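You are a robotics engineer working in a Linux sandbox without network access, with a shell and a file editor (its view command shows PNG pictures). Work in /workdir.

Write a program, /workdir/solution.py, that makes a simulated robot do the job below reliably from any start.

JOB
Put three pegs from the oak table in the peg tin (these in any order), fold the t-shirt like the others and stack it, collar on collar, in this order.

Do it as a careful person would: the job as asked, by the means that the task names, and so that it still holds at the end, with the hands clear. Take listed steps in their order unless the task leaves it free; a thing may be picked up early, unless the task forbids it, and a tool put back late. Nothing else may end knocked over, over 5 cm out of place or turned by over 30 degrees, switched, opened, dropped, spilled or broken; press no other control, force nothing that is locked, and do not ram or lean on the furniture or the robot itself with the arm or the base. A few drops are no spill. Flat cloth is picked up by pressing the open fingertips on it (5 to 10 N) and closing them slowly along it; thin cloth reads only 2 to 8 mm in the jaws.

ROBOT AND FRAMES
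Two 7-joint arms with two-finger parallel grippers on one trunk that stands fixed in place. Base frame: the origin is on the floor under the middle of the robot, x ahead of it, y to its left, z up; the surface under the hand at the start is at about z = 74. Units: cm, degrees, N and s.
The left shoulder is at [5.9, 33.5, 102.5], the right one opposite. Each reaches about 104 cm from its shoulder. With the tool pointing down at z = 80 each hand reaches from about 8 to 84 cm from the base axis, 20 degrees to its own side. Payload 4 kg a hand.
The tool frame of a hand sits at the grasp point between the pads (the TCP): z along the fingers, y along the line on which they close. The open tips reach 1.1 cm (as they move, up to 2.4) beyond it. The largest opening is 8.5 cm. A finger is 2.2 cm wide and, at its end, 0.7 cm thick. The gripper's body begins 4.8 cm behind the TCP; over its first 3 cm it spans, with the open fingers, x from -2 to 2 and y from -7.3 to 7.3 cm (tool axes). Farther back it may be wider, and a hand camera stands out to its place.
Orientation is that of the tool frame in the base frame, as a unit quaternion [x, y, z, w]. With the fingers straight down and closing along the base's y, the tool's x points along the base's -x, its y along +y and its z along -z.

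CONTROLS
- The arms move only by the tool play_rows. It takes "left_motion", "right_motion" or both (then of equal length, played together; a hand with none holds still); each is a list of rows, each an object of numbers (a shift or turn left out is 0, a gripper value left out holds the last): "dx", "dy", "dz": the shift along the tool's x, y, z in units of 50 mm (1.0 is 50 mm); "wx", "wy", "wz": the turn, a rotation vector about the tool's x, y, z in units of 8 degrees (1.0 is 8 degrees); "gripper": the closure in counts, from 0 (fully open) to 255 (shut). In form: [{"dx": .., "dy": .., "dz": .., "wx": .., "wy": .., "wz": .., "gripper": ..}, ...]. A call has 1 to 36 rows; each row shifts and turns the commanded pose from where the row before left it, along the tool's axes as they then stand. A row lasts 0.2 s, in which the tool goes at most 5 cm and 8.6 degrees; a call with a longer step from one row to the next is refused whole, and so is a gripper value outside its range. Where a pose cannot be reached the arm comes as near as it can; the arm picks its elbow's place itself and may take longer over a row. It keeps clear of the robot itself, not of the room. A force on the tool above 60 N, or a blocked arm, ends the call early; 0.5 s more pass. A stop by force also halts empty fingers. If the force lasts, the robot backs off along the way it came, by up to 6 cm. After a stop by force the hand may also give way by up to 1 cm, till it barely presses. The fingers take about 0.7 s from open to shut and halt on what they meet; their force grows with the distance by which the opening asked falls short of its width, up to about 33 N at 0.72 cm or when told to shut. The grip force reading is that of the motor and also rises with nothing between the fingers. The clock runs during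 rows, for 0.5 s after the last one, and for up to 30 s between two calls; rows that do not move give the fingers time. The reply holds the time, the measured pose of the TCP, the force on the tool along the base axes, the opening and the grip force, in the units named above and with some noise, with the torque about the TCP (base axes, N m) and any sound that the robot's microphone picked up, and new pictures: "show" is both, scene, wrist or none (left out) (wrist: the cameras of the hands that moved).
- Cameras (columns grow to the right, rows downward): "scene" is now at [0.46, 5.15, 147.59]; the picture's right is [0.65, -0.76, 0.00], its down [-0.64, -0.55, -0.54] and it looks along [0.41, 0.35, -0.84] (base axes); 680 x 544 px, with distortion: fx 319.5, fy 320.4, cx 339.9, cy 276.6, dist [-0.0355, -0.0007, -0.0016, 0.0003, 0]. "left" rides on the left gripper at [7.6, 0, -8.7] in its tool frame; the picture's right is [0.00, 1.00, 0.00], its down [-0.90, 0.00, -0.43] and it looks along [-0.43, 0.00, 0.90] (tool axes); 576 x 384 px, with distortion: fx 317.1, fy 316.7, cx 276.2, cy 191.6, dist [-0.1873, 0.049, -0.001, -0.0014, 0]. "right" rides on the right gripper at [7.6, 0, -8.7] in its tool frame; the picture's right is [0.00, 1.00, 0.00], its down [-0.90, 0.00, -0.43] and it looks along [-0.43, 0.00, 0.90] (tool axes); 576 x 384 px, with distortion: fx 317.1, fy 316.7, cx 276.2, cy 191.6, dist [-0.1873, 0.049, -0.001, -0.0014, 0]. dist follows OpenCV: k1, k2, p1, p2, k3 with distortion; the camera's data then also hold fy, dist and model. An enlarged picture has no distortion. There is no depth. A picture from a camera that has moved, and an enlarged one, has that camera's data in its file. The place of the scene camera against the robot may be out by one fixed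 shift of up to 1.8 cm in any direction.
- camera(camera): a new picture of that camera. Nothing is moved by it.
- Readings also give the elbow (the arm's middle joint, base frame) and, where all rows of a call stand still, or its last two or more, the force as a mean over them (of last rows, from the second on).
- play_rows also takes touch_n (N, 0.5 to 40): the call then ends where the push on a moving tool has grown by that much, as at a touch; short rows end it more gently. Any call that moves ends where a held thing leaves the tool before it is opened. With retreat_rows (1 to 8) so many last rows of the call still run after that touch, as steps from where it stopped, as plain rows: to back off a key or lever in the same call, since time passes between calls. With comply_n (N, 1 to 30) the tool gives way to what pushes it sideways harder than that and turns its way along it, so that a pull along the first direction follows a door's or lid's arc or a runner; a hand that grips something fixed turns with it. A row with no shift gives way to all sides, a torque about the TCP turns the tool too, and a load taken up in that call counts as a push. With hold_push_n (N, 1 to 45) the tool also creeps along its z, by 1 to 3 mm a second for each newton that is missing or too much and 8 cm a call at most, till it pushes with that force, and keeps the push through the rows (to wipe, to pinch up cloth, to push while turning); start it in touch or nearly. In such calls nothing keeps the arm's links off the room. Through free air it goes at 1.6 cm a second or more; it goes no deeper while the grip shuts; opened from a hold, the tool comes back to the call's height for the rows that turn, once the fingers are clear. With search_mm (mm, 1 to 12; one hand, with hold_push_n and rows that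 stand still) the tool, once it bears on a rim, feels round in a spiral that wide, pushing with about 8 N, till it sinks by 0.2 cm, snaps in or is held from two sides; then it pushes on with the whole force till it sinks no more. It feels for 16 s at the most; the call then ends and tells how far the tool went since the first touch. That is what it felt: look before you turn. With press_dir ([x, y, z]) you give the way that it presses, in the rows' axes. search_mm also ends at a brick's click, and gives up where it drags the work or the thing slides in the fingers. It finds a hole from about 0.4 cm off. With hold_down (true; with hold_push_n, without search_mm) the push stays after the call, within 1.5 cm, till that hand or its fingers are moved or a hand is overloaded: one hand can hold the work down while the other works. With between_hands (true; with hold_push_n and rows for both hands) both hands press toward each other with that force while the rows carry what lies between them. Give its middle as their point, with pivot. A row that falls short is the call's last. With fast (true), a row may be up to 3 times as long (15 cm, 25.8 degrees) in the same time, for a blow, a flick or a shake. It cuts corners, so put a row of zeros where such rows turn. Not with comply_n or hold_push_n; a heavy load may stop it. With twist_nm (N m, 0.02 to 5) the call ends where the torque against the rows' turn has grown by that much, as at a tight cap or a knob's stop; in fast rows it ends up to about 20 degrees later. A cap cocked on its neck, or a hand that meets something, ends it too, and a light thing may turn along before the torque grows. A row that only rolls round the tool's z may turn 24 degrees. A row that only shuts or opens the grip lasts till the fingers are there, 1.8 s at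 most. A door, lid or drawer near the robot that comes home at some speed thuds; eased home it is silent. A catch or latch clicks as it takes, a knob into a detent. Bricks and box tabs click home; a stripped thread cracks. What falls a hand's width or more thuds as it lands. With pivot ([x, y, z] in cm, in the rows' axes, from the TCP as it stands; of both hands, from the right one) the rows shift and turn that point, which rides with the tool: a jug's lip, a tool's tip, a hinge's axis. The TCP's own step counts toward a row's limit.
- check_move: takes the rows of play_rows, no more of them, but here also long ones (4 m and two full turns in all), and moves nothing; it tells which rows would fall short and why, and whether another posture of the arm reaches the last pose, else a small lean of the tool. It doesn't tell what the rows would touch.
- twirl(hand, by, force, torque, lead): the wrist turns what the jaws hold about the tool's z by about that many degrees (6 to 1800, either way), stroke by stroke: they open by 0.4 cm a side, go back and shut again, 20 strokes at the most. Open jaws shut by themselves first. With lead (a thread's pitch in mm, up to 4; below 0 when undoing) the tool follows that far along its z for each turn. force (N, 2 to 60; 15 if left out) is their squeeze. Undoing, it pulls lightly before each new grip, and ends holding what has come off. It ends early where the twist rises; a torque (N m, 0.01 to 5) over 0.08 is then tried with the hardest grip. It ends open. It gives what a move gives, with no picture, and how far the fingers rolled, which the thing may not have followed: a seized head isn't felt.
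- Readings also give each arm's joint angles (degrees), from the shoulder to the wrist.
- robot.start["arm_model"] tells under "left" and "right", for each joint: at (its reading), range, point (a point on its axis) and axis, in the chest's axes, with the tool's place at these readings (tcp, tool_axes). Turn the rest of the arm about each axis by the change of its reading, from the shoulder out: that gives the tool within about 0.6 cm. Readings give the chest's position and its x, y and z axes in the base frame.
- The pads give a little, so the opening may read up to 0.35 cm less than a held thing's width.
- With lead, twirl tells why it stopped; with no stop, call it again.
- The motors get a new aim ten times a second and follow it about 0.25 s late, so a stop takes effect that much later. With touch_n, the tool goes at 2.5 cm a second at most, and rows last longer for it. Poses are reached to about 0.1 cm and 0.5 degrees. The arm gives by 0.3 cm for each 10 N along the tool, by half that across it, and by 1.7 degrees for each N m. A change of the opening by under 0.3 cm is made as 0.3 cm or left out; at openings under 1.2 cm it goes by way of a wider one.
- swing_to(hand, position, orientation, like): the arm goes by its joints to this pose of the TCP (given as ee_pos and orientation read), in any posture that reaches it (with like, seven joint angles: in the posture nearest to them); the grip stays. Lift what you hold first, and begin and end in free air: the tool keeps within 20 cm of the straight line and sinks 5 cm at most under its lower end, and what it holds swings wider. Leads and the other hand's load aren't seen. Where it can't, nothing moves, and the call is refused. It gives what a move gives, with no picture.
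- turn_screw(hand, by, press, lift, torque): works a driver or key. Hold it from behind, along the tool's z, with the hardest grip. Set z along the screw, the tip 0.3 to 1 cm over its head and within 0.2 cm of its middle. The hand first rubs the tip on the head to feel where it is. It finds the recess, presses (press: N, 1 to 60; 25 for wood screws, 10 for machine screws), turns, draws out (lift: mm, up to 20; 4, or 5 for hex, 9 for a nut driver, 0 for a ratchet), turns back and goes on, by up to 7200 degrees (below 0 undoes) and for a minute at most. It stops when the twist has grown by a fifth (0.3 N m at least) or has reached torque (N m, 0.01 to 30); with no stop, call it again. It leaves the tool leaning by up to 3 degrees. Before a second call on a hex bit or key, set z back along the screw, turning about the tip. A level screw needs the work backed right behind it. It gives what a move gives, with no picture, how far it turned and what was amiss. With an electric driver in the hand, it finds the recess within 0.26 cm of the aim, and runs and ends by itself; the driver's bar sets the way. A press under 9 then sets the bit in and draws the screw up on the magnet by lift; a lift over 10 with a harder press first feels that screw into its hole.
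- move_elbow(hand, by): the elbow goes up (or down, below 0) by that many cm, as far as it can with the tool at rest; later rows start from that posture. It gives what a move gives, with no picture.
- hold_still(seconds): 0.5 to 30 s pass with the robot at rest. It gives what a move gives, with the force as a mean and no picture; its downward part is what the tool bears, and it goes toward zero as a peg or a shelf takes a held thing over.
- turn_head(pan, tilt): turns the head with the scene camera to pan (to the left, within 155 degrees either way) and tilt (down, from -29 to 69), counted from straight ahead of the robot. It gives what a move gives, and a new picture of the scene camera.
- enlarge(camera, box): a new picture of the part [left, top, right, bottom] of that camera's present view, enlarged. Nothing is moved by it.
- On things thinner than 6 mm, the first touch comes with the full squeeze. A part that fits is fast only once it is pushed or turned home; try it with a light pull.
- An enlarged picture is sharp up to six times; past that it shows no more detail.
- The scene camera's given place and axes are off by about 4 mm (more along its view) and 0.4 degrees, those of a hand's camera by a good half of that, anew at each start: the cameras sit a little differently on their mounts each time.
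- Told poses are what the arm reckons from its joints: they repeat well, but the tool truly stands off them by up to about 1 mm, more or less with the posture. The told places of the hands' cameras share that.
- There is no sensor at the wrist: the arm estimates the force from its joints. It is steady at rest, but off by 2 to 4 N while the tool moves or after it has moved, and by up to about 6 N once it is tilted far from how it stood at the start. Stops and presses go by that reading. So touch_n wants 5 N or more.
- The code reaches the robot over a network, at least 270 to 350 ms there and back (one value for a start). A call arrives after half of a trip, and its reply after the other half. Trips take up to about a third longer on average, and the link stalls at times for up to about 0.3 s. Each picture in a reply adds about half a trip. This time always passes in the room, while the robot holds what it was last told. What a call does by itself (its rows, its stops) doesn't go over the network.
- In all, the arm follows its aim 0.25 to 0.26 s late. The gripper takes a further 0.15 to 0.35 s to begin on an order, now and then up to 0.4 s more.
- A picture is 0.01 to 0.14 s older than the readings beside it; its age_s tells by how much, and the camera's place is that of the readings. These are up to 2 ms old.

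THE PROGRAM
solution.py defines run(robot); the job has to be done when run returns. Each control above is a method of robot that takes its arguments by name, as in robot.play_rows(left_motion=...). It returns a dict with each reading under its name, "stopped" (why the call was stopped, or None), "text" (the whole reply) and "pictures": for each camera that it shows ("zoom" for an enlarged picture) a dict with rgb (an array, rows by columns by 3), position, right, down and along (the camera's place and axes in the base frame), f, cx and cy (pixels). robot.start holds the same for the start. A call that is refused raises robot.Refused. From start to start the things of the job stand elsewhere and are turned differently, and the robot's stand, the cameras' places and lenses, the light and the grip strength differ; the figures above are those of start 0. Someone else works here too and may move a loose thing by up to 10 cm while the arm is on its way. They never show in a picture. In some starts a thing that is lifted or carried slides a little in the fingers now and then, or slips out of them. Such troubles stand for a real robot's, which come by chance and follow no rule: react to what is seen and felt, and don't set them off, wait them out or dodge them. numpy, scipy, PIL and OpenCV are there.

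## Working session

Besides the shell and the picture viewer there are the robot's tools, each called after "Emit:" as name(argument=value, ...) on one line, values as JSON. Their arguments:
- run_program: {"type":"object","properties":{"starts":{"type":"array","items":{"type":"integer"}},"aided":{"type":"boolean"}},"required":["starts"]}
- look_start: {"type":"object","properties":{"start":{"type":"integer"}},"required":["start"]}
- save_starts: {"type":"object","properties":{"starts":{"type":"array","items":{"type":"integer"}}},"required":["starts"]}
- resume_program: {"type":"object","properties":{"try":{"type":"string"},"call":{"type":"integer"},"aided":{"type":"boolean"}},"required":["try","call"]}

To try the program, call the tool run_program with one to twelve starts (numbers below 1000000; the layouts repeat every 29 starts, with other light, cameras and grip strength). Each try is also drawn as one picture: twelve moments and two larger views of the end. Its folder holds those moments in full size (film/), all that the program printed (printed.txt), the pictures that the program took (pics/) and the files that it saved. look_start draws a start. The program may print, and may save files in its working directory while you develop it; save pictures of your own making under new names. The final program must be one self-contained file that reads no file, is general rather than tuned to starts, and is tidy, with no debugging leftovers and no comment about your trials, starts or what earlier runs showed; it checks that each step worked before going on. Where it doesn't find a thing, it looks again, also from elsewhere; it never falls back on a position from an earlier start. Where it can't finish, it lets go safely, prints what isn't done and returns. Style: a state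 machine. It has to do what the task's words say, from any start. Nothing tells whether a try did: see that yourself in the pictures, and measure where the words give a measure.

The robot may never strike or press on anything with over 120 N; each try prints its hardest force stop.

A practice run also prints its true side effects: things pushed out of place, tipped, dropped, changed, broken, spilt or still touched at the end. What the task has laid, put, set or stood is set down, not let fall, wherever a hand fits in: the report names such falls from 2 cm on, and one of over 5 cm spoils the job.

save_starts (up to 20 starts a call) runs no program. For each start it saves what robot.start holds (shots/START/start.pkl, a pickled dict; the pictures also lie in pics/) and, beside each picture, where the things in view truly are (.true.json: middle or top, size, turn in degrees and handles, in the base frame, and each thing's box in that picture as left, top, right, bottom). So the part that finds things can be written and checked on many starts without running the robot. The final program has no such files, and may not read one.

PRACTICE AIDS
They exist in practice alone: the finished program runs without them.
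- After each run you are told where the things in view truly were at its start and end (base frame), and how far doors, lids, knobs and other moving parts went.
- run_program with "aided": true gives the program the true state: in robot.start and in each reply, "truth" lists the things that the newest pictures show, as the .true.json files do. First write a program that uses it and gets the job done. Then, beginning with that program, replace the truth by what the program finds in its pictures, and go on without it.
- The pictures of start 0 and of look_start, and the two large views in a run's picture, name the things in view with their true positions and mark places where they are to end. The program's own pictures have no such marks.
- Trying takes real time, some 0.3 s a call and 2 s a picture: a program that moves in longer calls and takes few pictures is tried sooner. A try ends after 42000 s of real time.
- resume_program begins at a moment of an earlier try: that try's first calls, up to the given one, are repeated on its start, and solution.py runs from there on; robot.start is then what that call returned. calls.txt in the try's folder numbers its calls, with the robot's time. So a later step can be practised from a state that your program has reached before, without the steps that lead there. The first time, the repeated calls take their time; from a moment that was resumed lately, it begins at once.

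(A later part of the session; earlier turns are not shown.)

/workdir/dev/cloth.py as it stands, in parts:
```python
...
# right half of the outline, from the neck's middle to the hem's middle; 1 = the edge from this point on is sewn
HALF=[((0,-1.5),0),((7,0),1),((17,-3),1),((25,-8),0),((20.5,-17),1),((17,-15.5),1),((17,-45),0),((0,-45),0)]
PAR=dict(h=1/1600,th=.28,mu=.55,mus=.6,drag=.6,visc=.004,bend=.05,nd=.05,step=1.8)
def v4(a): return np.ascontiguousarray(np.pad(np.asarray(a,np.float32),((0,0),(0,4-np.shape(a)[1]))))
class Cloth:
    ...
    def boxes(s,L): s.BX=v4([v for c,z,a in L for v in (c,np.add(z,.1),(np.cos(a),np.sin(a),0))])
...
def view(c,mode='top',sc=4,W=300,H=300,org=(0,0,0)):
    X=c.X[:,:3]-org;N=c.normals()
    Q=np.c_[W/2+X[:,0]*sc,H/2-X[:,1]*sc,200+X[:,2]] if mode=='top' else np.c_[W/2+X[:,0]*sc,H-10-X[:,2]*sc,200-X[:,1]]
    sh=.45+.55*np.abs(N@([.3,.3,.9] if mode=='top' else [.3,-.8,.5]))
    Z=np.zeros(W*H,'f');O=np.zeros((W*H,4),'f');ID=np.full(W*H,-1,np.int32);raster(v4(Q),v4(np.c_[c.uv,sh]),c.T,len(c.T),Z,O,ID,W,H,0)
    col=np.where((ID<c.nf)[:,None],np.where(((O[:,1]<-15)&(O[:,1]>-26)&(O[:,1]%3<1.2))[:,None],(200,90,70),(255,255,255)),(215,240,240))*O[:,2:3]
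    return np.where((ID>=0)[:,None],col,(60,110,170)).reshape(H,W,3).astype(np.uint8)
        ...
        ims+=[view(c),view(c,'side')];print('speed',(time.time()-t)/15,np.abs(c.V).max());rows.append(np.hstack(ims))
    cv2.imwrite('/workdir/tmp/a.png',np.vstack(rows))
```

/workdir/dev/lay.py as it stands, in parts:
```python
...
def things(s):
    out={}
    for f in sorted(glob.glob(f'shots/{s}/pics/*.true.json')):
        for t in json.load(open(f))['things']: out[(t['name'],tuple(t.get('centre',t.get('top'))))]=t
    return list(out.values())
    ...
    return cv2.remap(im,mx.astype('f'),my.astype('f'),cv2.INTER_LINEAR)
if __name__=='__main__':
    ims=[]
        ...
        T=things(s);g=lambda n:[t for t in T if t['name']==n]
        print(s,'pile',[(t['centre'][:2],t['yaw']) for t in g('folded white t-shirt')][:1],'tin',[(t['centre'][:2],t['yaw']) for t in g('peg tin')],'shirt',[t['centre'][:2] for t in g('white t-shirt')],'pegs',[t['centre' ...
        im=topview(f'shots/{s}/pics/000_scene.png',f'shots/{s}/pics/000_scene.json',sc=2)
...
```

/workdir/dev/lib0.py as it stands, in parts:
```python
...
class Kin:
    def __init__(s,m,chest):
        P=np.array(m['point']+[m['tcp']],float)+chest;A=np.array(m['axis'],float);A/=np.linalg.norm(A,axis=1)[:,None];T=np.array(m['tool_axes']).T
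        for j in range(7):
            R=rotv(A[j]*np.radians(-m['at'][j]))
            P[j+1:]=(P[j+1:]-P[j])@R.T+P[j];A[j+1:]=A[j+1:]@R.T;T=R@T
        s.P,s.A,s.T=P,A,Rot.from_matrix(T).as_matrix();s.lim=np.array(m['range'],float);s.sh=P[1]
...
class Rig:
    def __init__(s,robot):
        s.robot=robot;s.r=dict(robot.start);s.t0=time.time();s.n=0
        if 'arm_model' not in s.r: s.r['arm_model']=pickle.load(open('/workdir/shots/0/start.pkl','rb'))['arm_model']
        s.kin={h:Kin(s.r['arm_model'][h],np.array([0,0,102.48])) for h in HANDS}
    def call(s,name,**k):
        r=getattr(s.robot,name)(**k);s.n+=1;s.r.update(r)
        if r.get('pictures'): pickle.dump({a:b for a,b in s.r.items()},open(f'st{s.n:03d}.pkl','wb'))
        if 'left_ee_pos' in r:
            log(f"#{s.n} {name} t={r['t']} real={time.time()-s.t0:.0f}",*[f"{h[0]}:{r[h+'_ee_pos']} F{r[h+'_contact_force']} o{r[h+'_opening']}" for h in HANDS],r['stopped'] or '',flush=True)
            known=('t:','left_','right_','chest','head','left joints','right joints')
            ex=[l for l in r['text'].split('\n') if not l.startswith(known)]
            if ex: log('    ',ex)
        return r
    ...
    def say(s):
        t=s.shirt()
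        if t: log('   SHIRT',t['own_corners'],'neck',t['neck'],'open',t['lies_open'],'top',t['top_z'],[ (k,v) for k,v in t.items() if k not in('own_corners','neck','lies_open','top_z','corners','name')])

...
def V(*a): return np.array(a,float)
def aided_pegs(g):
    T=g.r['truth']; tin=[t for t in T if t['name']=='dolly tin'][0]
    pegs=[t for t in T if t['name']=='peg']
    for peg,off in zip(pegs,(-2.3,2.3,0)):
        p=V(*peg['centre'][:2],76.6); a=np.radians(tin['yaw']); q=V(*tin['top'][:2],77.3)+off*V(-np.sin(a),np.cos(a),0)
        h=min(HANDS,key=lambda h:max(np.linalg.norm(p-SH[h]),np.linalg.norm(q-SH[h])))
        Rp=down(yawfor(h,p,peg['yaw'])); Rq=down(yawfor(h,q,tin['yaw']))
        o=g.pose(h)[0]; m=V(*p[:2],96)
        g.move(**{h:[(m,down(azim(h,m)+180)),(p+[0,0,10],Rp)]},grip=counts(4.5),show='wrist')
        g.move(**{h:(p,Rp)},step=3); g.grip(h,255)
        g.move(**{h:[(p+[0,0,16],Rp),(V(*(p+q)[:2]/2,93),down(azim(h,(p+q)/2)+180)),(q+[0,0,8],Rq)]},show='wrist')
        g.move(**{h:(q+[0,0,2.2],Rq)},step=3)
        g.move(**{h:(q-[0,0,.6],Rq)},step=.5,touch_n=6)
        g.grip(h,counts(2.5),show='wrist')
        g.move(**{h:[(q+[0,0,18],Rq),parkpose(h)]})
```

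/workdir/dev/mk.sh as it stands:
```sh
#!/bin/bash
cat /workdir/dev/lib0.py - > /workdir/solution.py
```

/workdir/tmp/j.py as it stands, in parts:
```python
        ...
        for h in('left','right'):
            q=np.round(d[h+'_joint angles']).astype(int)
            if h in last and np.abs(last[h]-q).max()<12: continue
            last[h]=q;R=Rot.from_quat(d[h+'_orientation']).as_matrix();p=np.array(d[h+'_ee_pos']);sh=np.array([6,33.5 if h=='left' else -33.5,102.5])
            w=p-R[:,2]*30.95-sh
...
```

```bash
mkdir -p /workdir/src; cd /workdir; cat > src/arms.py <<'E'
"""Put three pegs in the peg tin, then fold the t-shirt and stack it on the pile."""
from collections import namedtuple

import cv2
import numpy as np
from scipy import ndimage, optimize
from scipy.spatial.transform import Rotation

HANDS = ("left", "right")
SIDE = {"left": 1, "right": -1}
SHOULDER = {hand: np.array([6.0, 33.0 * SIDE[hand], 102.5]) for hand in HANDS}
UPPER_ARM, FOREARM, HAND_LENGTH = 42.1, 31.4, 33.35
FINGER = 2.4  # from the TCP to the ends of the shut fingers
TABLE = 74.0
UP = np.array([0.0, 0.0, 1.0])


# ---------------------------------------------------------------- geometry

def unit(vector):
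    vector = np.asarray(vector, float)
    return vector / (np.linalg.norm(vector, axis=-1, keepdims=True) + 1e-9)


def length(vector):
    return np.linalg.norm(vector, axis=-1)


def heading(degrees):
    return np.stack([np.cos(np.radians(degrees)), np.sin(np.radians(degrees))], axis=-1)


def bearing(vector):
    vector = np.asarray(vector, float)
    return np.degrees(np.arctan2(vector[..., 1], vector[..., 0]))


def wrap(degrees, period=360.0):
    return (degrees + period / 2) % period - period / 2


def across(vector):
    """The vector turned a quarter turn to the left."""
    return np.stack([-vector[..., 1], vector[..., 0]], axis=-1)


def above(xy, height):
    """The point at a height over the table."""
    xy = np.asarray(xy, float)[..., :2]
    return np.concatenate([xy, np.broadcast_to(TABLE + np.asarray(height, float), xy.shape[:-1])[..., None]], axis=-1)


def tool_axes(yaw, lean=0.0):
    """Fingers down with the camera toward yaw, then leant that way about the line they close on."""
    return Rotation.from_euler("ZY", [yaw, -lean], degrees=True) * Rotation.from_quat([1, 0, 0, 0])


LEANS = np.array(sorted(np.arange(-40.0, 88.0), key=abs))


def least_lean(hand, tips, swerve=0.0):
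    """The least lean with which a hand reaches each fingertip place, or NaN.

    The tool leans in the direction that lies `swerve` degrees off the way out from the shoulder.
    """
    offset = np.asarray(tips, float) - SHOULDER[hand]
    out, rise = length(offset[..., :2])[..., None], offset[..., 2:]
    lean, swerve = np.radians(LEANS), np.radians(swerve)
    back = HAND_LENGTH * np.sin(lean)
    wrist_out = np.hypot(out - back * np.cos(swerve), back * np.sin(swerve))
    wrist_rise = rise + HAND_LENGTH * np.cos(lean)
    span = np.hypot(wrist_out, wrist_rise)
    bend = np.arccos(np.clip((FOREARM ** 2 + span ** 2 - UPPER_ARM ** 2) / (2 * FOREARM * span), -1, 1))
    wrist_bend = np.pi - lean * np.cos(swerve) - np.arctan2(wrist_out, wrist_rise) - bend
    steepest = 53.0 + 4.0 * (rise + SHOULDER[hand][2] - TABLE)
    fits = (span > 33.0) & (span < 69.5) & (wrist_bend < np.radians(105)) & (LEANS <= steepest) & (back < out - 8)
    return np.where(fits.any(axis=-1), LEANS[fits.argmax(axis=-1)], np.nan)


def outward(hand, tip):
    return bearing(np.asarray(tip)[..., :2] - SHOULDER[hand][:2])


def easy_axes(hand, tips):
    """The tool's axes with the whole arm in one upright plane."""
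    lean = np.nan_to_num(least_lean(hand, tips), nan=55.0)
    if lean.ndim:
        lean = ndimage.uniform_filter1d(np.pad(lean, 3, "reflect", reflect_type="odd"), 7)[3:-3]
    angles = np.stack([outward(hand, tips), -lean], axis=-1)
    return Rotation.from_euler("ZY", angles, degrees=True) * Rotation.from_quat([1, 0, 0, 0])


def jaw_axes(hand, tip, closing):
    """The tool's axes for fingers that close along a bearing, or None where that is out of reach."""
    swerve = wrap(closing + 90 - outward(hand, tip), 180)
    lean = least_lean(hand, tip, swerve)
    return None if np.isnan(lean) else tool_axes(outward(hand, tip) + swerve, lean)


# ---------------------------------------------------------------- arms

Way = namedtuple("Way", "tip axes opening", defaults=(None, None))


class Trouble(Exception):
    """A step did not go as it should."""


class Arms:
    """Moves the fingertips through waypoints and keeps the newest readings."""

    def __init__(self, robot):
        self.robot = robot
        self.now = dict(robot.start)

    def call(self, control, **arguments):
        try:
            reply = getattr(self.robot, control)(**arguments)
        except self.robot.Refused as refusal:
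            raise Trouble(f"{control} was refused: {refusal}") from refusal
        self.now.update(reply)
        return reply

    def axes(self, hand):
        return Rotation.from_quat(self.now[hand + "_orientation"])

    def tip(self, hand):
        return self.now[hand + "_ee_pos"] + self.axes(hand).apply(FINGER * UP)

    def opening(self, hand):
        return self.now[hand + "_opening"]

    def rows(self, ways, pace=1.0):
        """Rows that take the hands through their waypoints in step with each other."""
        poses = {hand: [(self.tip(hand), self.axes(hand), None)] for hand in ways}
        share = np.linspace(0, 1, 61)
        for leg in range(max(map(len, ways.values()))):
            legs, effort = {}, np.full(len(share) - 1, 1e-6)
            for hand, waypoints in ways.items():
                way = waypoints[min(leg, len(waypoints) - 1)]
                tip, axes, _ = poses[hand][-1]
                tips = tip + share[:, None] * (way.tip - tip)
                easy = easy_axes(hand, tips)
                first = (easy[0].inv() * axes).as_rotvec()
                last = np.zeros(3) if way.axes is None else (easy[-1].inv() * way.axes).as_rotvec()
                turns = easy * Rotation.from_rotvec(first + share[:, None] * (last - first))
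                shift = length(np.diff(tips - turns.apply(FINGER * UP), axis=0)) / 4.6
                turn = np.degrees((turns[:-1].inv() * turns[1:]).magnitude()) / 7.6
                effort = np.maximum(effort, np.maximum(shift / pace, turn / max(pace, 1.0)))
                legs[hand] = tips, turns, way.opening
            done = np.concatenate([[0], np.cumsum(effort)])
            for at in np.interp(np.linspace(0, done[-1], int(done[-1]) + 2)[1:], done, np.arange(len(share))):
                index = min(int(at), len(share) - 2)
                for hand, (tips, turns, opening) in legs.items():
                    step = (turns[index].inv() * turns[index + 1]).as_rotvec() * (at - index)
                    tip = tips[index] + (tips[index + 1] - tips[index]) * (at - index)
                    poses[hand].append((tip, turns[index] * Rotation.from_rotvec(step), opening))
        return {hand + "_motion": [self.row(*pair) for pair in zip(path, path[1:])] for hand, path in poses.items()}

    @staticmethod
    def row(start, end):
        (tip, axes, _), (next_tip, next_axes, opening) = start, end
        shift = axes.inv().apply(next_tip - next_axes.apply(FINGER * UP) - tip) + FINGER * UP
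        turn = (axes.inv() * next_axes).as_rotvec(degrees=True)
        row = dict(zip(("dx", "dy", "dz", "wx", "wy", "wz"), np.concatenate([shift / 5, turn / 8]).tolist()))
        if opening is not None:
            row["gripper"] = float(255 * (1 - opening / 8.5))
        return row

    def move(self, ways, pace=1.0, **options):
        """Play the waypoints. Tells whether a touch ended the move early."""
        motions = self.rows(ways, pace)
        if pace > 1:
            options["fast"] = True
        for first in range(0, len(next(iter(motions.values()))), 36):
            reply = self.call("play_rows", **{key: rows[first:first + 36] for key, rows in motions.items()}, **options)
            if reply["stopped"] and "touch_n" in options:
                return True
            if reply["stopped"] or "out of reach" in reply["text"]:
                raise Trouble(reply["stopped"] or "a hand fell short")
        return False

    def grip(self, hands, opening):
        self.call("play_rows", **{hand + "_motion": [{"gripper": float(255 * (1 - opening / 8.5))}] for hand in hands})

    def arc(self, hand, tip):
        """Waypoints round the shoulder from where the hand is to a place."""
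        ends = np.array([self.tip(hand), tip])
        angles, radii = outward(hand, ends), length(ends[:, :2] - SHOULDER[hand][:2])
        ways = []
        for share in (1 / 3, 2 / 3, 1):
            angle, radius, z = (a + (b - a) * share for a, b in (angles, radii, ends[:, 2]))
            ways.append(Way(np.append(SHOULDER[hand][:2] + radius * heading(angle), z)))
        return ways

    @staticmethod
    def parking(hand):
        return above(SHOULDER[hand][:2] + 46 * heading(72 * SIDE[hand]), 30)

    def reset(self, hand):
        """Swing to the parking place with the elbow upright."""
        tip = self.parking(hand)
        axes = easy_axes(hand, tip)
        self.call("swing_to", hand=hand, position=(tip - axes.apply(FINGER * UP)).tolist(),
                  orientation=axes.as_quat().tolist(), like=[-72, 21, 0, 77, 0, 82, 0])

    def park(self, hands=HANDS):
        """Raise the hands and take them out to the sides, clear of the head's view."""
        away = [hand for hand in hands if length(self.tip(hand) - self.parking(hand)) > 2]
        if away:
            self.move({hand: [Way(above(self.tip(hand), max(self.tip(hand)[2] - TABLE, 14)))] for hand in away}, 1.5)
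            self.move({hand: self.arc(hand, self.parking(hand)) for hand in away}, 1.5)
        for hand in hands:
            if abs(self.now[hand + "_joint angles"][2]) > 30:
                self.reset(hand)
E
cat > dev/fake.py <<'E'
"""Offline stand-in for the robot, with the cloth model."""
import sys,os,pickle,json,glob,numpy as np,cv2
sys.path.insert(0,'/workdir/dev')
from scipy.spatial.transform import Rotation as Rot
import cloth as CL
from lay import things
HANDS=('left','right')
def rotv(v): return cv2.Rodrigues(np.asarray(v,float))[0]
def logm(R): return cv2.Rodrigues(R)[0].ravel()
class Kin:
    def __init__(s,m):
        P=np.array(m['point']+[m['tcp']],float)+[0,0,102.48];A=np.array(m['axis'],float);A/=np.linalg.norm(A,axis=1)[:,None];T=np.array(m['tool_axes']).T
        for j in range(7):
            R=rotv(A[j]*np.radians(-m['at'][j]));P[j+1:]=(P[j+1:]-P[j])@R.T+P[j];A[j+1:]=A[j+1:]@R.T;T=R@T
        s.P,s.A,s.T=P,A,Rot.from_matrix(T).as_matrix();s.lim=np.array(m['range'],float);s.q=np.array(m['at'],float);s.upd()
    def fk(s,q):
        P=s.P.copy();A=s.A.copy();T=s.T
        for j in range(7):
            R=rotv(A[j]*np.radians(q[j]));P[j+1:]=(P[j+1:]-P[j])@R.T+P[j];A[j+1:]=A[j+1:]@R.T;T=R@T
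        return P,A,T
    def upd(s): s.pts,_,s.R=s.fk(s.q);s.p=s.pts[7]
    def ik(s,p,R,q):
        for it in range(40):
            P,A,T=s.fk(q);e=np.r_[p-P[7],30*logm(R@T.T)]
            if np.linalg.norm(e)<.02: break
            J=np.vstack([np.cross(A,P[7]-P[:7]).T,30*A.T]);w=np.ones(7)
            for k in range(2):
                dq=np.degrees(w*(J.T@np.linalg.solve((J*w)@J.T+.5*np.eye(6),e)));bad=(q+dq>s.lim[:,1]-2)|(q+dq<s.lim[:,0]+2)
                if not bad.any(): break
                w[bad]=.001
            q=np.clip(q+dq*min(1,15/(np.abs(dq).max()+1e-9)),s.lim[:,0]+2,s.lim[:,1]-2)
        return q,np.linalg.norm(e)
    def balls(s,w):
        P=s.pts;L=[]
        for a,b,r in((P[1],P[3],5),(P[3],P[5],4.6),(P[5],s.p-s.R[:,2]*10,4.5)): L+=[(*(a+(b-a)*t),r) for t in np.linspace(0,1,9)]
        for y in(-1,1): L+=[(*(s.p+s.R@[0,y*(w*.33+2.6),-4]),2),(*(s.p+s.R@[0,y*(w*.5+.5),0]),1.1),(*(s.p+s.R@[0,y*2,-8]),3)]
        return np.array(L+[(*(s.p+s.R@[7.6,0,-10.5]),2.8)])
TABLES={0:(21,77),1:(28,31),2:(22,28),3:(29,73),4:(27,52),5:(21,77),6:(33,68),7:(21.5,50),8:(32,51),9:(22,37),10:(31,70),11:(31,51),12:(23,46),13:(21,51.5),14:(20,52.5),15:(26,51),16:(23.5,48),17:(26.5,51),18:(23,59),19:(21.5,48),20:(22.5,53),21:(21.5,52.5),22:(34,57),23:(36,72),24:(22,54),25:(22,43),26:(21,77),27:(26,60),28:(33,62)}
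HIDDEN={10:dict(pile=((73,-14),-95)),18:dict(tin=((74.8,41.7),35)),23:dict(pile=((68,-14),-93),tin=((52.5,17),100)),27:dict(pile=((66,-17),-68),tin=((41,-11),110))}
def ext(w): return np.interp(w,[0,4.5,6.5,8.5],[2.4,2.2,1.8,1.1])
def make_ball(c,rs):
    idx=np.where(np.linalg.norm(c.uv-[9+rs.randn()*.7,-32+rs.randn()*.7],axis=1)<1.6)[0];c.X[:,2]=.1+c.par['th']*(1-c.side)/2;c.X[:,0]*=-1
    for d,T in(((0,0,46),1.6),((0,0,0),.8),((rs.randn(),rs.randn(),-34),1.6)):
        for i in range(int(T/.05)): c.step(.05,idx,c.X[idx,:3]+np.array(d)/int(T/.05))
    for i in range(24): c.step(.05)
class Fake:
    class Refused(Exception): pass
    def __init__(s,start,seed=0,state=None,**par):
        s.rs=rs=np.random.RandomState(start*1000+seed);L=start%29;s.base=pickle.load(open(f'/workdir/shots/{L}/start.pkl','rb'))
        cwd=os.getcwd();os.chdir('/workdir');T=things(L);os.chdir(cwd);g=lambda n:[t for t in T if t['name']==n];hid=HIDDEN.get(L,{})
        s.arm={h:Kin(s.base['arm_model'][h]) for h in HANDS};s.w={h:8.5 for h in HANDS};s.aim=dict(s.w);s.held={h:None for h in HANDS};s.peg={h:None for h in HANDS};s.F={h:np.zeros(3) for h in HANDS}
        s.pile=hid.get('pile') or (g('folded white t-shirt')[0]['centre'][:2],g('folded white t-shirt')[0]['yaw'])
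        s.tin=hid.get('tin') or (g('peg tin')[0]['centre'][:2],g('peg tin')[0]['yaw'])
        s.pegs=[dict(p=np.array(t['centre'],float),R=rotv([0,0,np.radians(t['yaw'])])) for t in g('peg')]
        x,y=TABLES[L];s.table=(x,x+72,y-100,y);s.head=list(s.base['head pan, tilt'])
        s.c=c=CL.Cloth(**par);sh=g('white t-shirt')[0]
        if state is None:
            make_ball(c,rs);m=c.X[:,:2].mean(0);d=c.X[c.keys[3],:2]-m;e=np.array(sh['own_corners'][3][:2])-sh['centre'][:2];a=np.arctan2(e[1],e[0])-np.arctan2(d[1],d[0])
            c.X[:,:2]=(c.X[:,:2]-m)@rotv([0,0,a])[:2,:2].T+sh['centre'][:2]
        else: state(s)
        c.V[:]=0;c.O[:]=c.X;s.setboxes();s.t=0;s.active=0;s.awake=0;s.notes=[];s.film=[];s.sm={h:(s.arm[h].p.copy(),s.arm[h].R.copy()) for h in HANDS};s.lastfilm=-9;s.cam=None;s.calls=0
        s.start=dict(s.base);s.start.update(s.reply())
    def setboxes(s):
        t=s.table;s.boxes=[(((t[0]+t[1])/2,(t[2]+t[3])/2,-1.5),(36,50,1.5),0),((*s.pile[0],2.05),(10.75,12.2,2.05),np.radians(s.pile[1])),((*s.tin[0],2.25),(7.5,5,2.25),np.radians(s.tin[1])),((-10,0,-1.5),(22,50,1.5),0)]
        s.c.boxes(s.boxes)
    def note(s,x):
        if not s.notes or s.notes[-1][1][:14]!=x[:14]: s.notes.append((round(s.t,1),x))
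    def X(s): return s.c.X[:,:3]+[0,0,74]
    def truth(s):
        X=s.X();r=lambda a:np.round(a,1).astype(float).round(1).tolist()
        return [dict(name='white t-shirt',centre=r(X.mean(0)),own_corners=r(X[s.c.keys[:4]]),neck=r(X[s.c.keys[4]]),lies_open=0,top_z=r(X[:,2].max())),dict(name='dolly tin',top=[*s.tin[0],74.4],yaw=s.tin[1]),dict(name='peg tin',centre=[*s.tin[0],76.2],yaw=s.tin[1]),
          dict(name='folded white t-shirt',centre=[*s.pile[0],77.1],yaw=s.pile[1])]+[dict(name='peg',centre=r(p['p']),yaw=float(np.degrees(np.arctan2(p['R'][1,0],p['R'][0,0])))) for p in s.pegs]
    def reply(s,stopped=None,text='',cams=()):
        r=dict(stopped=stopped,text=text,t=round(s.t,1),truth=s.truth(),pictures={k:s.picture(k) for k in cams});r['head pan, tilt']=list(s.head);s.calls+=1
        for h,a in s.arm.items():
            o=s.w[h]
            r.update({h+'_ee_pos':a.p.round(2).tolist(),h+'_orientation':Rot.from_matrix(a.R).as_quat().round(3).tolist(),h+'_contact_force':(s.F[h]+s.rs.randn(3)*.7).round(1).tolist(),h+'_opening':round(o,2),h+'_joint angles':a.q.round(1).tolist(),h+'_elbow':a.pts[3].tolist()})
        return r
    def picture(s,k,box=None): return s.cam.shoot(s,k,box) if s.cam else {}
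    def floor(s,p):
        z=-1e3
        for j,(c,sz,a) in enumerate(s.boxes[:3]):
            l=(p[:2]-c[:2])@rotv([0,0,a])[:2,:2]
            if (np.abs(l)<sz[:2]).all(): z=max(z,74.4 if j==2 and (np.abs(l)<np.array(sz[:2])-.3).all() else 74+c[2]+sz[2])
        return z
    def contact(s,h):
        """Depth of the deepest fingertip corner under what bears it."""
        a=s.arm[h];w=s.w[h];pen=-9
        if a.p[2]>84: return pen
        for y in(-1,1):
            for x in(-.8,.8):
                for o in(0.,.7):
                    p=a.p+a.R@[x,y*(w/2+o),ext(w)];z=s.floor(p)
                    if s.held[h] is None and x>0 and o==0: lay=min(.9,.06*(np.linalg.norm(s.c.X[:,:2]-p[:2],axis=1)<1.4).sum())
                    elif s.held[h] is not None: lay=.1
                    elif x<0 and o==0: lay=0
                    pen=max(pen,z+lay-p[2])
        if s.peg[h] is not None:
            q=s.peg[h][0]
            for e in(-4.8,4.8): p=q['p']+q['R'][:,0]*e;pen=max(pen,s.floor(p)+.8-p[2])
        return pen
    def fingers(s,h,dt):
        a=s.arm[h];c=s.c;w0=s.w[h];aim=s.aim[h];tip=a.p+a.R[:,2]*ext(w0)
        if aim<w0-.01:
            if s.peg[h] is None and s.held[h] is None and aim<1.5:
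                for q in s.pegs:
                    l=(q['p']-a.p)@a.R
                    if abs(l[0])<4.5 and abs(l[1])<w0/2 and -1<l[2]<2.4 and abs(q['R'][:,0]@a.R[:,1])<.5:
                        l[1]=0;x=a.R.T@q['R'][:,0];x[1]=0;x/=np.linalg.norm(x);s.peg[h]=(q,l,np.column_stack([x,[0,1,0],np.cross(x,[0,1,0])]))
            if s.held[h] is None and s.peg[h] is None and w0>2:
                l=(s.X()-tip)@a.R;near=(np.abs(l[:,1])<w0/2+.1)&(np.abs(l[:,0])<1.3)&(l[:,2]>-3.5)&(l[:,2]<(1.6 if s.contact(h)>-.3 else .2))
                if near.sum()>=1 and (np.abs(l[near,1]).max()>w0/2-1.6):
                    i=np.where(near)[0];l0=l[i];l1=l0.copy();l1[:,1]*=.12;l1[:,2]=np.minimum(l0[:,2],0)*.5-.25-np.maximum(w0/2-np.abs(l0[:,1])-.3,0)*.9
                    s.held[h]=dict(i=i,l0=l0,l1=l1,w0=w0,min=min(.9,.15+.03*len(i)));s.awake=1.2
            lo=1.6 if s.peg[h] is not None else s.held[h]['min'] if s.held[h] else 0
            s.w[h]=max(aim,lo,w0-12*dt)
        elif aim>w0+.01:
            s.w[h]=min(aim,w0+12*dt)
            if s.held[h] and s.w[h]>1.3: s.held[h]=None
            if s.peg[h] is not None and s.w[h]>1.8:
                q=s.peg[h][0];z=s.floor(q['p'])+.8
                if q['p'][2]-z>1.5: s.note(f'peg fell {q["p"][2]-z:.1f}')
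                q['p'][2]=z;q['R']=rotv([0,0,np.arctan2(q['R'][1,0],q['R'][0,0])]);s.peg[h]=None
        if s.peg[h] is not None: q,l,R=s.peg[h];q['p']=a.p+a.R@l;q['R']=a.R@R
    def tick(s,dt):
        for _ in range(max(1,round(dt/.05))):
            s.t+=.05;idx=[];to=[]
            for h,a in s.arm.items():
                s.fingers(h,.05);p,R=s.sm[h];p=p+(a.p-p)*.33;R=R@rotv(logm(R.T@a.R)*.33);s.sm[h]=(p,R);H=s.held[h]
                if H:
                    f=np.clip((H['w0']-s.w[h])/(H['w0']-H['min']),0,1);idx.append(H['i']);to.append(p+(H['l0']+(H['l1']-H['l0'])*f+[0,0,ext(s.w[h])])@R.T-[0,0,74]);s.awake=1.2
            if s.awake>0:
                s.awake-=.05;s.active+=.05
                s.c.step(.05,*((np.concatenate(idx),np.vstack(to)) if idx else ()))
                if s.awake<=0: s.c.V[:]=0
                if s.c.hit[2]>200: s.note('cloth on tin')
                s.c.hit[:]=0
                if s.active-s.lastfilm>=s.filmdt or s.awake<=0: s.lastfilm=s.active;s.snap()
    filmdt=1e9
    def snap(s):
        im=CL.view(s.c,org=(55,(s.table[2]+s.table[3])/2,0),sc=2.6,W=220,H=280);yc=(s.table[2]+s.table[3])/2
        px=lambda p:(int(110+(p[0]-55)*2.6),int(140-(p[1]-yc)*2.6))
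        for c,sz,a in s.boxes[:3]: cv2.polylines(im,[np.array([px(c[:2]+rotv([0,0,a])[:2,:2]@(np.array(k)*sz[:2])) for k in((1,1),(1,-1),(-1,-1),(-1,1))])],True,(0,0,0))
        for k,i in enumerate(s.c.keys): cv2.putText(im,'1234n'[k],px(s.c.X[i]),0,.4,(0,0,255),1)
        for h,a in s.arm.items(): cv2.circle(im,px(a.p),3,(0,200,0),-1)
        im=np.ascontiguousarray(np.rot90(im));cv2.putText(im,f'{s.t:.0f}',(2,12),0,.4,(0,255,255));s.film.append(im)
    def forces(s):
        for h in HANDS: s.F[h]=np.array([0,0,max(0,s.contact(h))*33.])
        if all(s.held.values()):
            i,j=[s.held[h]['i'] for h in HANDS];c=s.c;over=np.linalg.norm(c.X[i,None,:3]-c.X[j,:3],axis=2)-np.linalg.norm(c.uv[i,None]-c.uv[j],axis=2)
            f=max(0,over.max()+.5)*2.5;u=s.arm['right'].p-s.arm['left'].p;u/=np.linalg.norm(u);s.F['left']+=u*f;s.F['right']-=u*f
            if f>14: s.note(f'overstretch {f:.0f}')
    def clash(s):
        A,B=[s.arm[h].balls(s.w[h]) for h in HANDS];gap=(np.linalg.norm(A[:,None,:3]-B[:,:3],axis=2)-A[:,3:]-B[:,3]).min()
        for b in np.vstack([A[18:],B[18:]]):
            if b[2]<86 and b[3]>1.5:
                for j,(c,sz,a) in enumerate(s.boxes[:3]):
                    l=np.abs((b[:3]-c-[0,0,74])@rotv([0,0,a]))-sz
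                    if np.linalg.norm(np.maximum(l,0))<b[3]: s.note(f'body hits box{j}')
        return gap
    def play_rows(s,left_motion=None,right_motion=None,show=None,touch_n=None,fast=False,hold_push_n=None,press_dir=None):
        M={h:m for h,m in zip(HANDS,(left_motion,right_motion)) if m};n=len(next(iter(M.values())));k=3 if fast else 1
        if n>36 or any(len(m)!=n for m in M.values()): raise s.Refused('rows')
        D={h:np.array([[r.get(x,0) for x in('dx','dy','dz','wx','wy','wz')] for r in m])*[5,5,5,8,8,8] for h,m in M.items()}
        for d in D.values():
            if np.linalg.norm(d[:,:3],axis=1).max()>5*k or np.linalg.norm(d[:,3:],axis=1).max()>8.6*k: raise s.Refused(f'step too long {np.linalg.norm(d[:,:3],axis=1).max()} {np.linalg.norm(d[:,3:],axis=1).max()}')
        s.tick(.2);cmd={h:(s.arm[h].p.copy(),s.arm[h].R.copy()) for h in M};s.forces();F0={h:s.F[h].copy() for h in M};stop=None;text=''
        for i in range(n):
            m=2 if not touch_n else max(2,int(np.ceil(max(np.linalg.norm(d[i,:3]) for d in D.values())/.25)))
            for h in M:
                if 'gripper' in M[h][i]:
                    if not 0<=M[h][i]['gripper']<=255: raise s.Refused('gripper')
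                    s.aim[h]=8.5*(1-M[h][i]['gripper']/255)
            if all(not d[i].any() for d in D.values()) and any('gripper' in M[h][i] for h in M): m=7
            for j in range(1,m+1):
                for h in M:
                    p,R=cmd[h];a=s.arm[h]
                    if hold_push_n: p[2]-=np.clip((hold_push_n/33-s.contact(h))*.6,-.16,.16)
                    a.q,e=a.ik(p+R@D[h][i,:3]*j/m,R@rotv(np.radians(D[h][i,3:])*j/m),a.q);a.upd()
                    if e>.5: text=f'{h} hand out of reach row {i} q={a.q.round()} p={a.p.round()}'
                if s.clash()<1: text='hand out of reach: would meet the other arm'
                s.tick(.1);s.forces()
                if touch_n and any(np.linalg.norm(s.F[h]-F0[h])>touch_n for h in M): stop='touch'
                if any(np.linalg.norm(s.F[h])>60 for h in M): stop='force';s.note('FORCE STOP')
                if stop: break
            if text: s.note(text)
            if stop or text: break
            cmd={h:(p+R@D[h][i,:3],R@rotv(np.radians(D[h][i,3:]))) for h,(p,R) in cmd.items()}
        s.tick(.8);s.forces()
        return s.reply(stop,text,{'both':['scene',*M],'scene':['scene'],'wrist':list(M)}.get(show,()))
    def swing_to(s,hand,position,orientation,like=None):
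        a=s.arm[hand];q,e=a.ik(np.array(position),Rot.from_quat(orientation).as_matrix(),np.array(like,float))
        if e>.3: raise s.Refused('swing')
        a.q=q;a.upd();s.sm[hand]=(a.p.copy(),a.R.copy());s.tick(1.5);s.t+=6;return s.reply()
    def turn_head(s,pan,tilt): s.head=[pan,tilt];s.tick(1.5);return s.reply(cams=['scene'])
    def hold_still(s,seconds): s.tick(seconds+.4);return s.reply()
    def camera(s,camera): s.tick(.5);return s.reply(cams=[camera])
    def enlarge(s,camera,box): s.tick(.5);r=s.reply();r['pictures']={'zoom':s.picture(camera,box)};return r
def sheet(ims,cols):
    ims=list(ims)+[ims[0]*0]*(-len(ims)%cols);return np.vstack([np.hstack(ims[i:i+cols]) for i in range(0,len(ims),cols)])
E
python - <<'E'
import re
s=open('/workdir/dev/cloth.py').read()
s=s.replace("HALF=[((0,-1.5),0),((7,0),1),((17,-3),1),((25,-8),0),((20.5,-17),1),((17,-15.5),1),((17,-45),0),((0,-45),0)]","HALF=[((0,-2),0),((7,0),1),((15.5,-3.5),1),((24.5,-10),0),((19.5,-18),1),((15.5,-16.5),1),((15.5,-46),0),((0,-46),0)]")
s=s.replace("bend=.05,nd","bend=.0012,nd")
s=s[:s.index("if __name__")]
open('/workdir/dev/cloth.py','w').write(s)
E
cat > tmp/t1.py <<'E'
import sys,time;sys.path.insert(0,'/workdir/dev')
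from fake import *
rows=[]
for par in (dict(bend=.0004),dict(bend=.0012),dict(bend=.0012,visc=.05,drag=1.5,th=.22),dict(bend=.003,visc=.05,mus=1.)):
    c=CL.Cloth(**par);t=time.time();make_ball(c,np.random.RandomState(0));m=c.X[:,:3].mean(0)*[1,1,0];c.X[:,:3]-=m;c.O[:]=c.X
    ims=[CL.view(c),CL.view(c,'side')];print(par,'top',c.X[:,2].max(),'v',np.abs(c.V).max(),np.abs(c.V).mean())
    def mv(idx,d,T):
        for i in range(int(T/.05)): c.step(.05,idx,c.X[idx,:3]+np.array(d)/int(T/.05))
    idx=np.where(np.linalg.norm(c.uv-c.uv[c.keys[3]]-[-1.5,-1],axis=1)<1.7)[0];p=c.X[idx,:3].mean(0)
    mv(idx,np.array([-25,0,58])-p,3);mv(idx,(0,0,0),1);ims.append(CL.view(c,'side',org=(-25,0,0)));print(np.linalg.norm(c.X[c.keys,:3]-c.X[c.keys[3],:3],axis=1))
    mv(idx,(56,0,-57),4)
    for i in range(20): c.step(.05)
    ims+=[CL.view(c),CL.view(c,'side')];print('speed',(time.time()-t)/14,np.abs(c.V).max(),c.X[:,2].max());rows.append(np.hstack(ims))
cv2.imwrite('/workdir/tmp/a.png',np.vstack(rows))
E
python tmp/t1.py
```

```text
{'bend': 0.0004} top 8.103147 v 47.90659 1.3531079
[37.0257   50.093193 40.836933  0.       22.028166]
speed 0.5807007210595267 13.719082 4.0132494
{'bend': 0.0012} top 5.6034226 v 32.86724 0.88781744
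[24.69058  52.958084 44.87786   0.       22.31062 ]
speed 0.571616496358599 37.893867 3.6145685
{'bend': 0.0012, 'visc': 0.05, 'drag': 1.5, 'th': 0.22} top 6.267648 v 40.485573 0.6194693
[37.004646 52.411568 45.19438   0.       21.490261]
speed 0.5422742877687726 7.007122 5.3126206
{'bend': 0.003, 'visc': 0.05, 'mus': 1.0} top 5.1363883 v 22.43824 0.504796
[38.196716 47.78592  46.02918   0.       22.445478]
speed 0.5357754911695208 29.155159 4.259571
```

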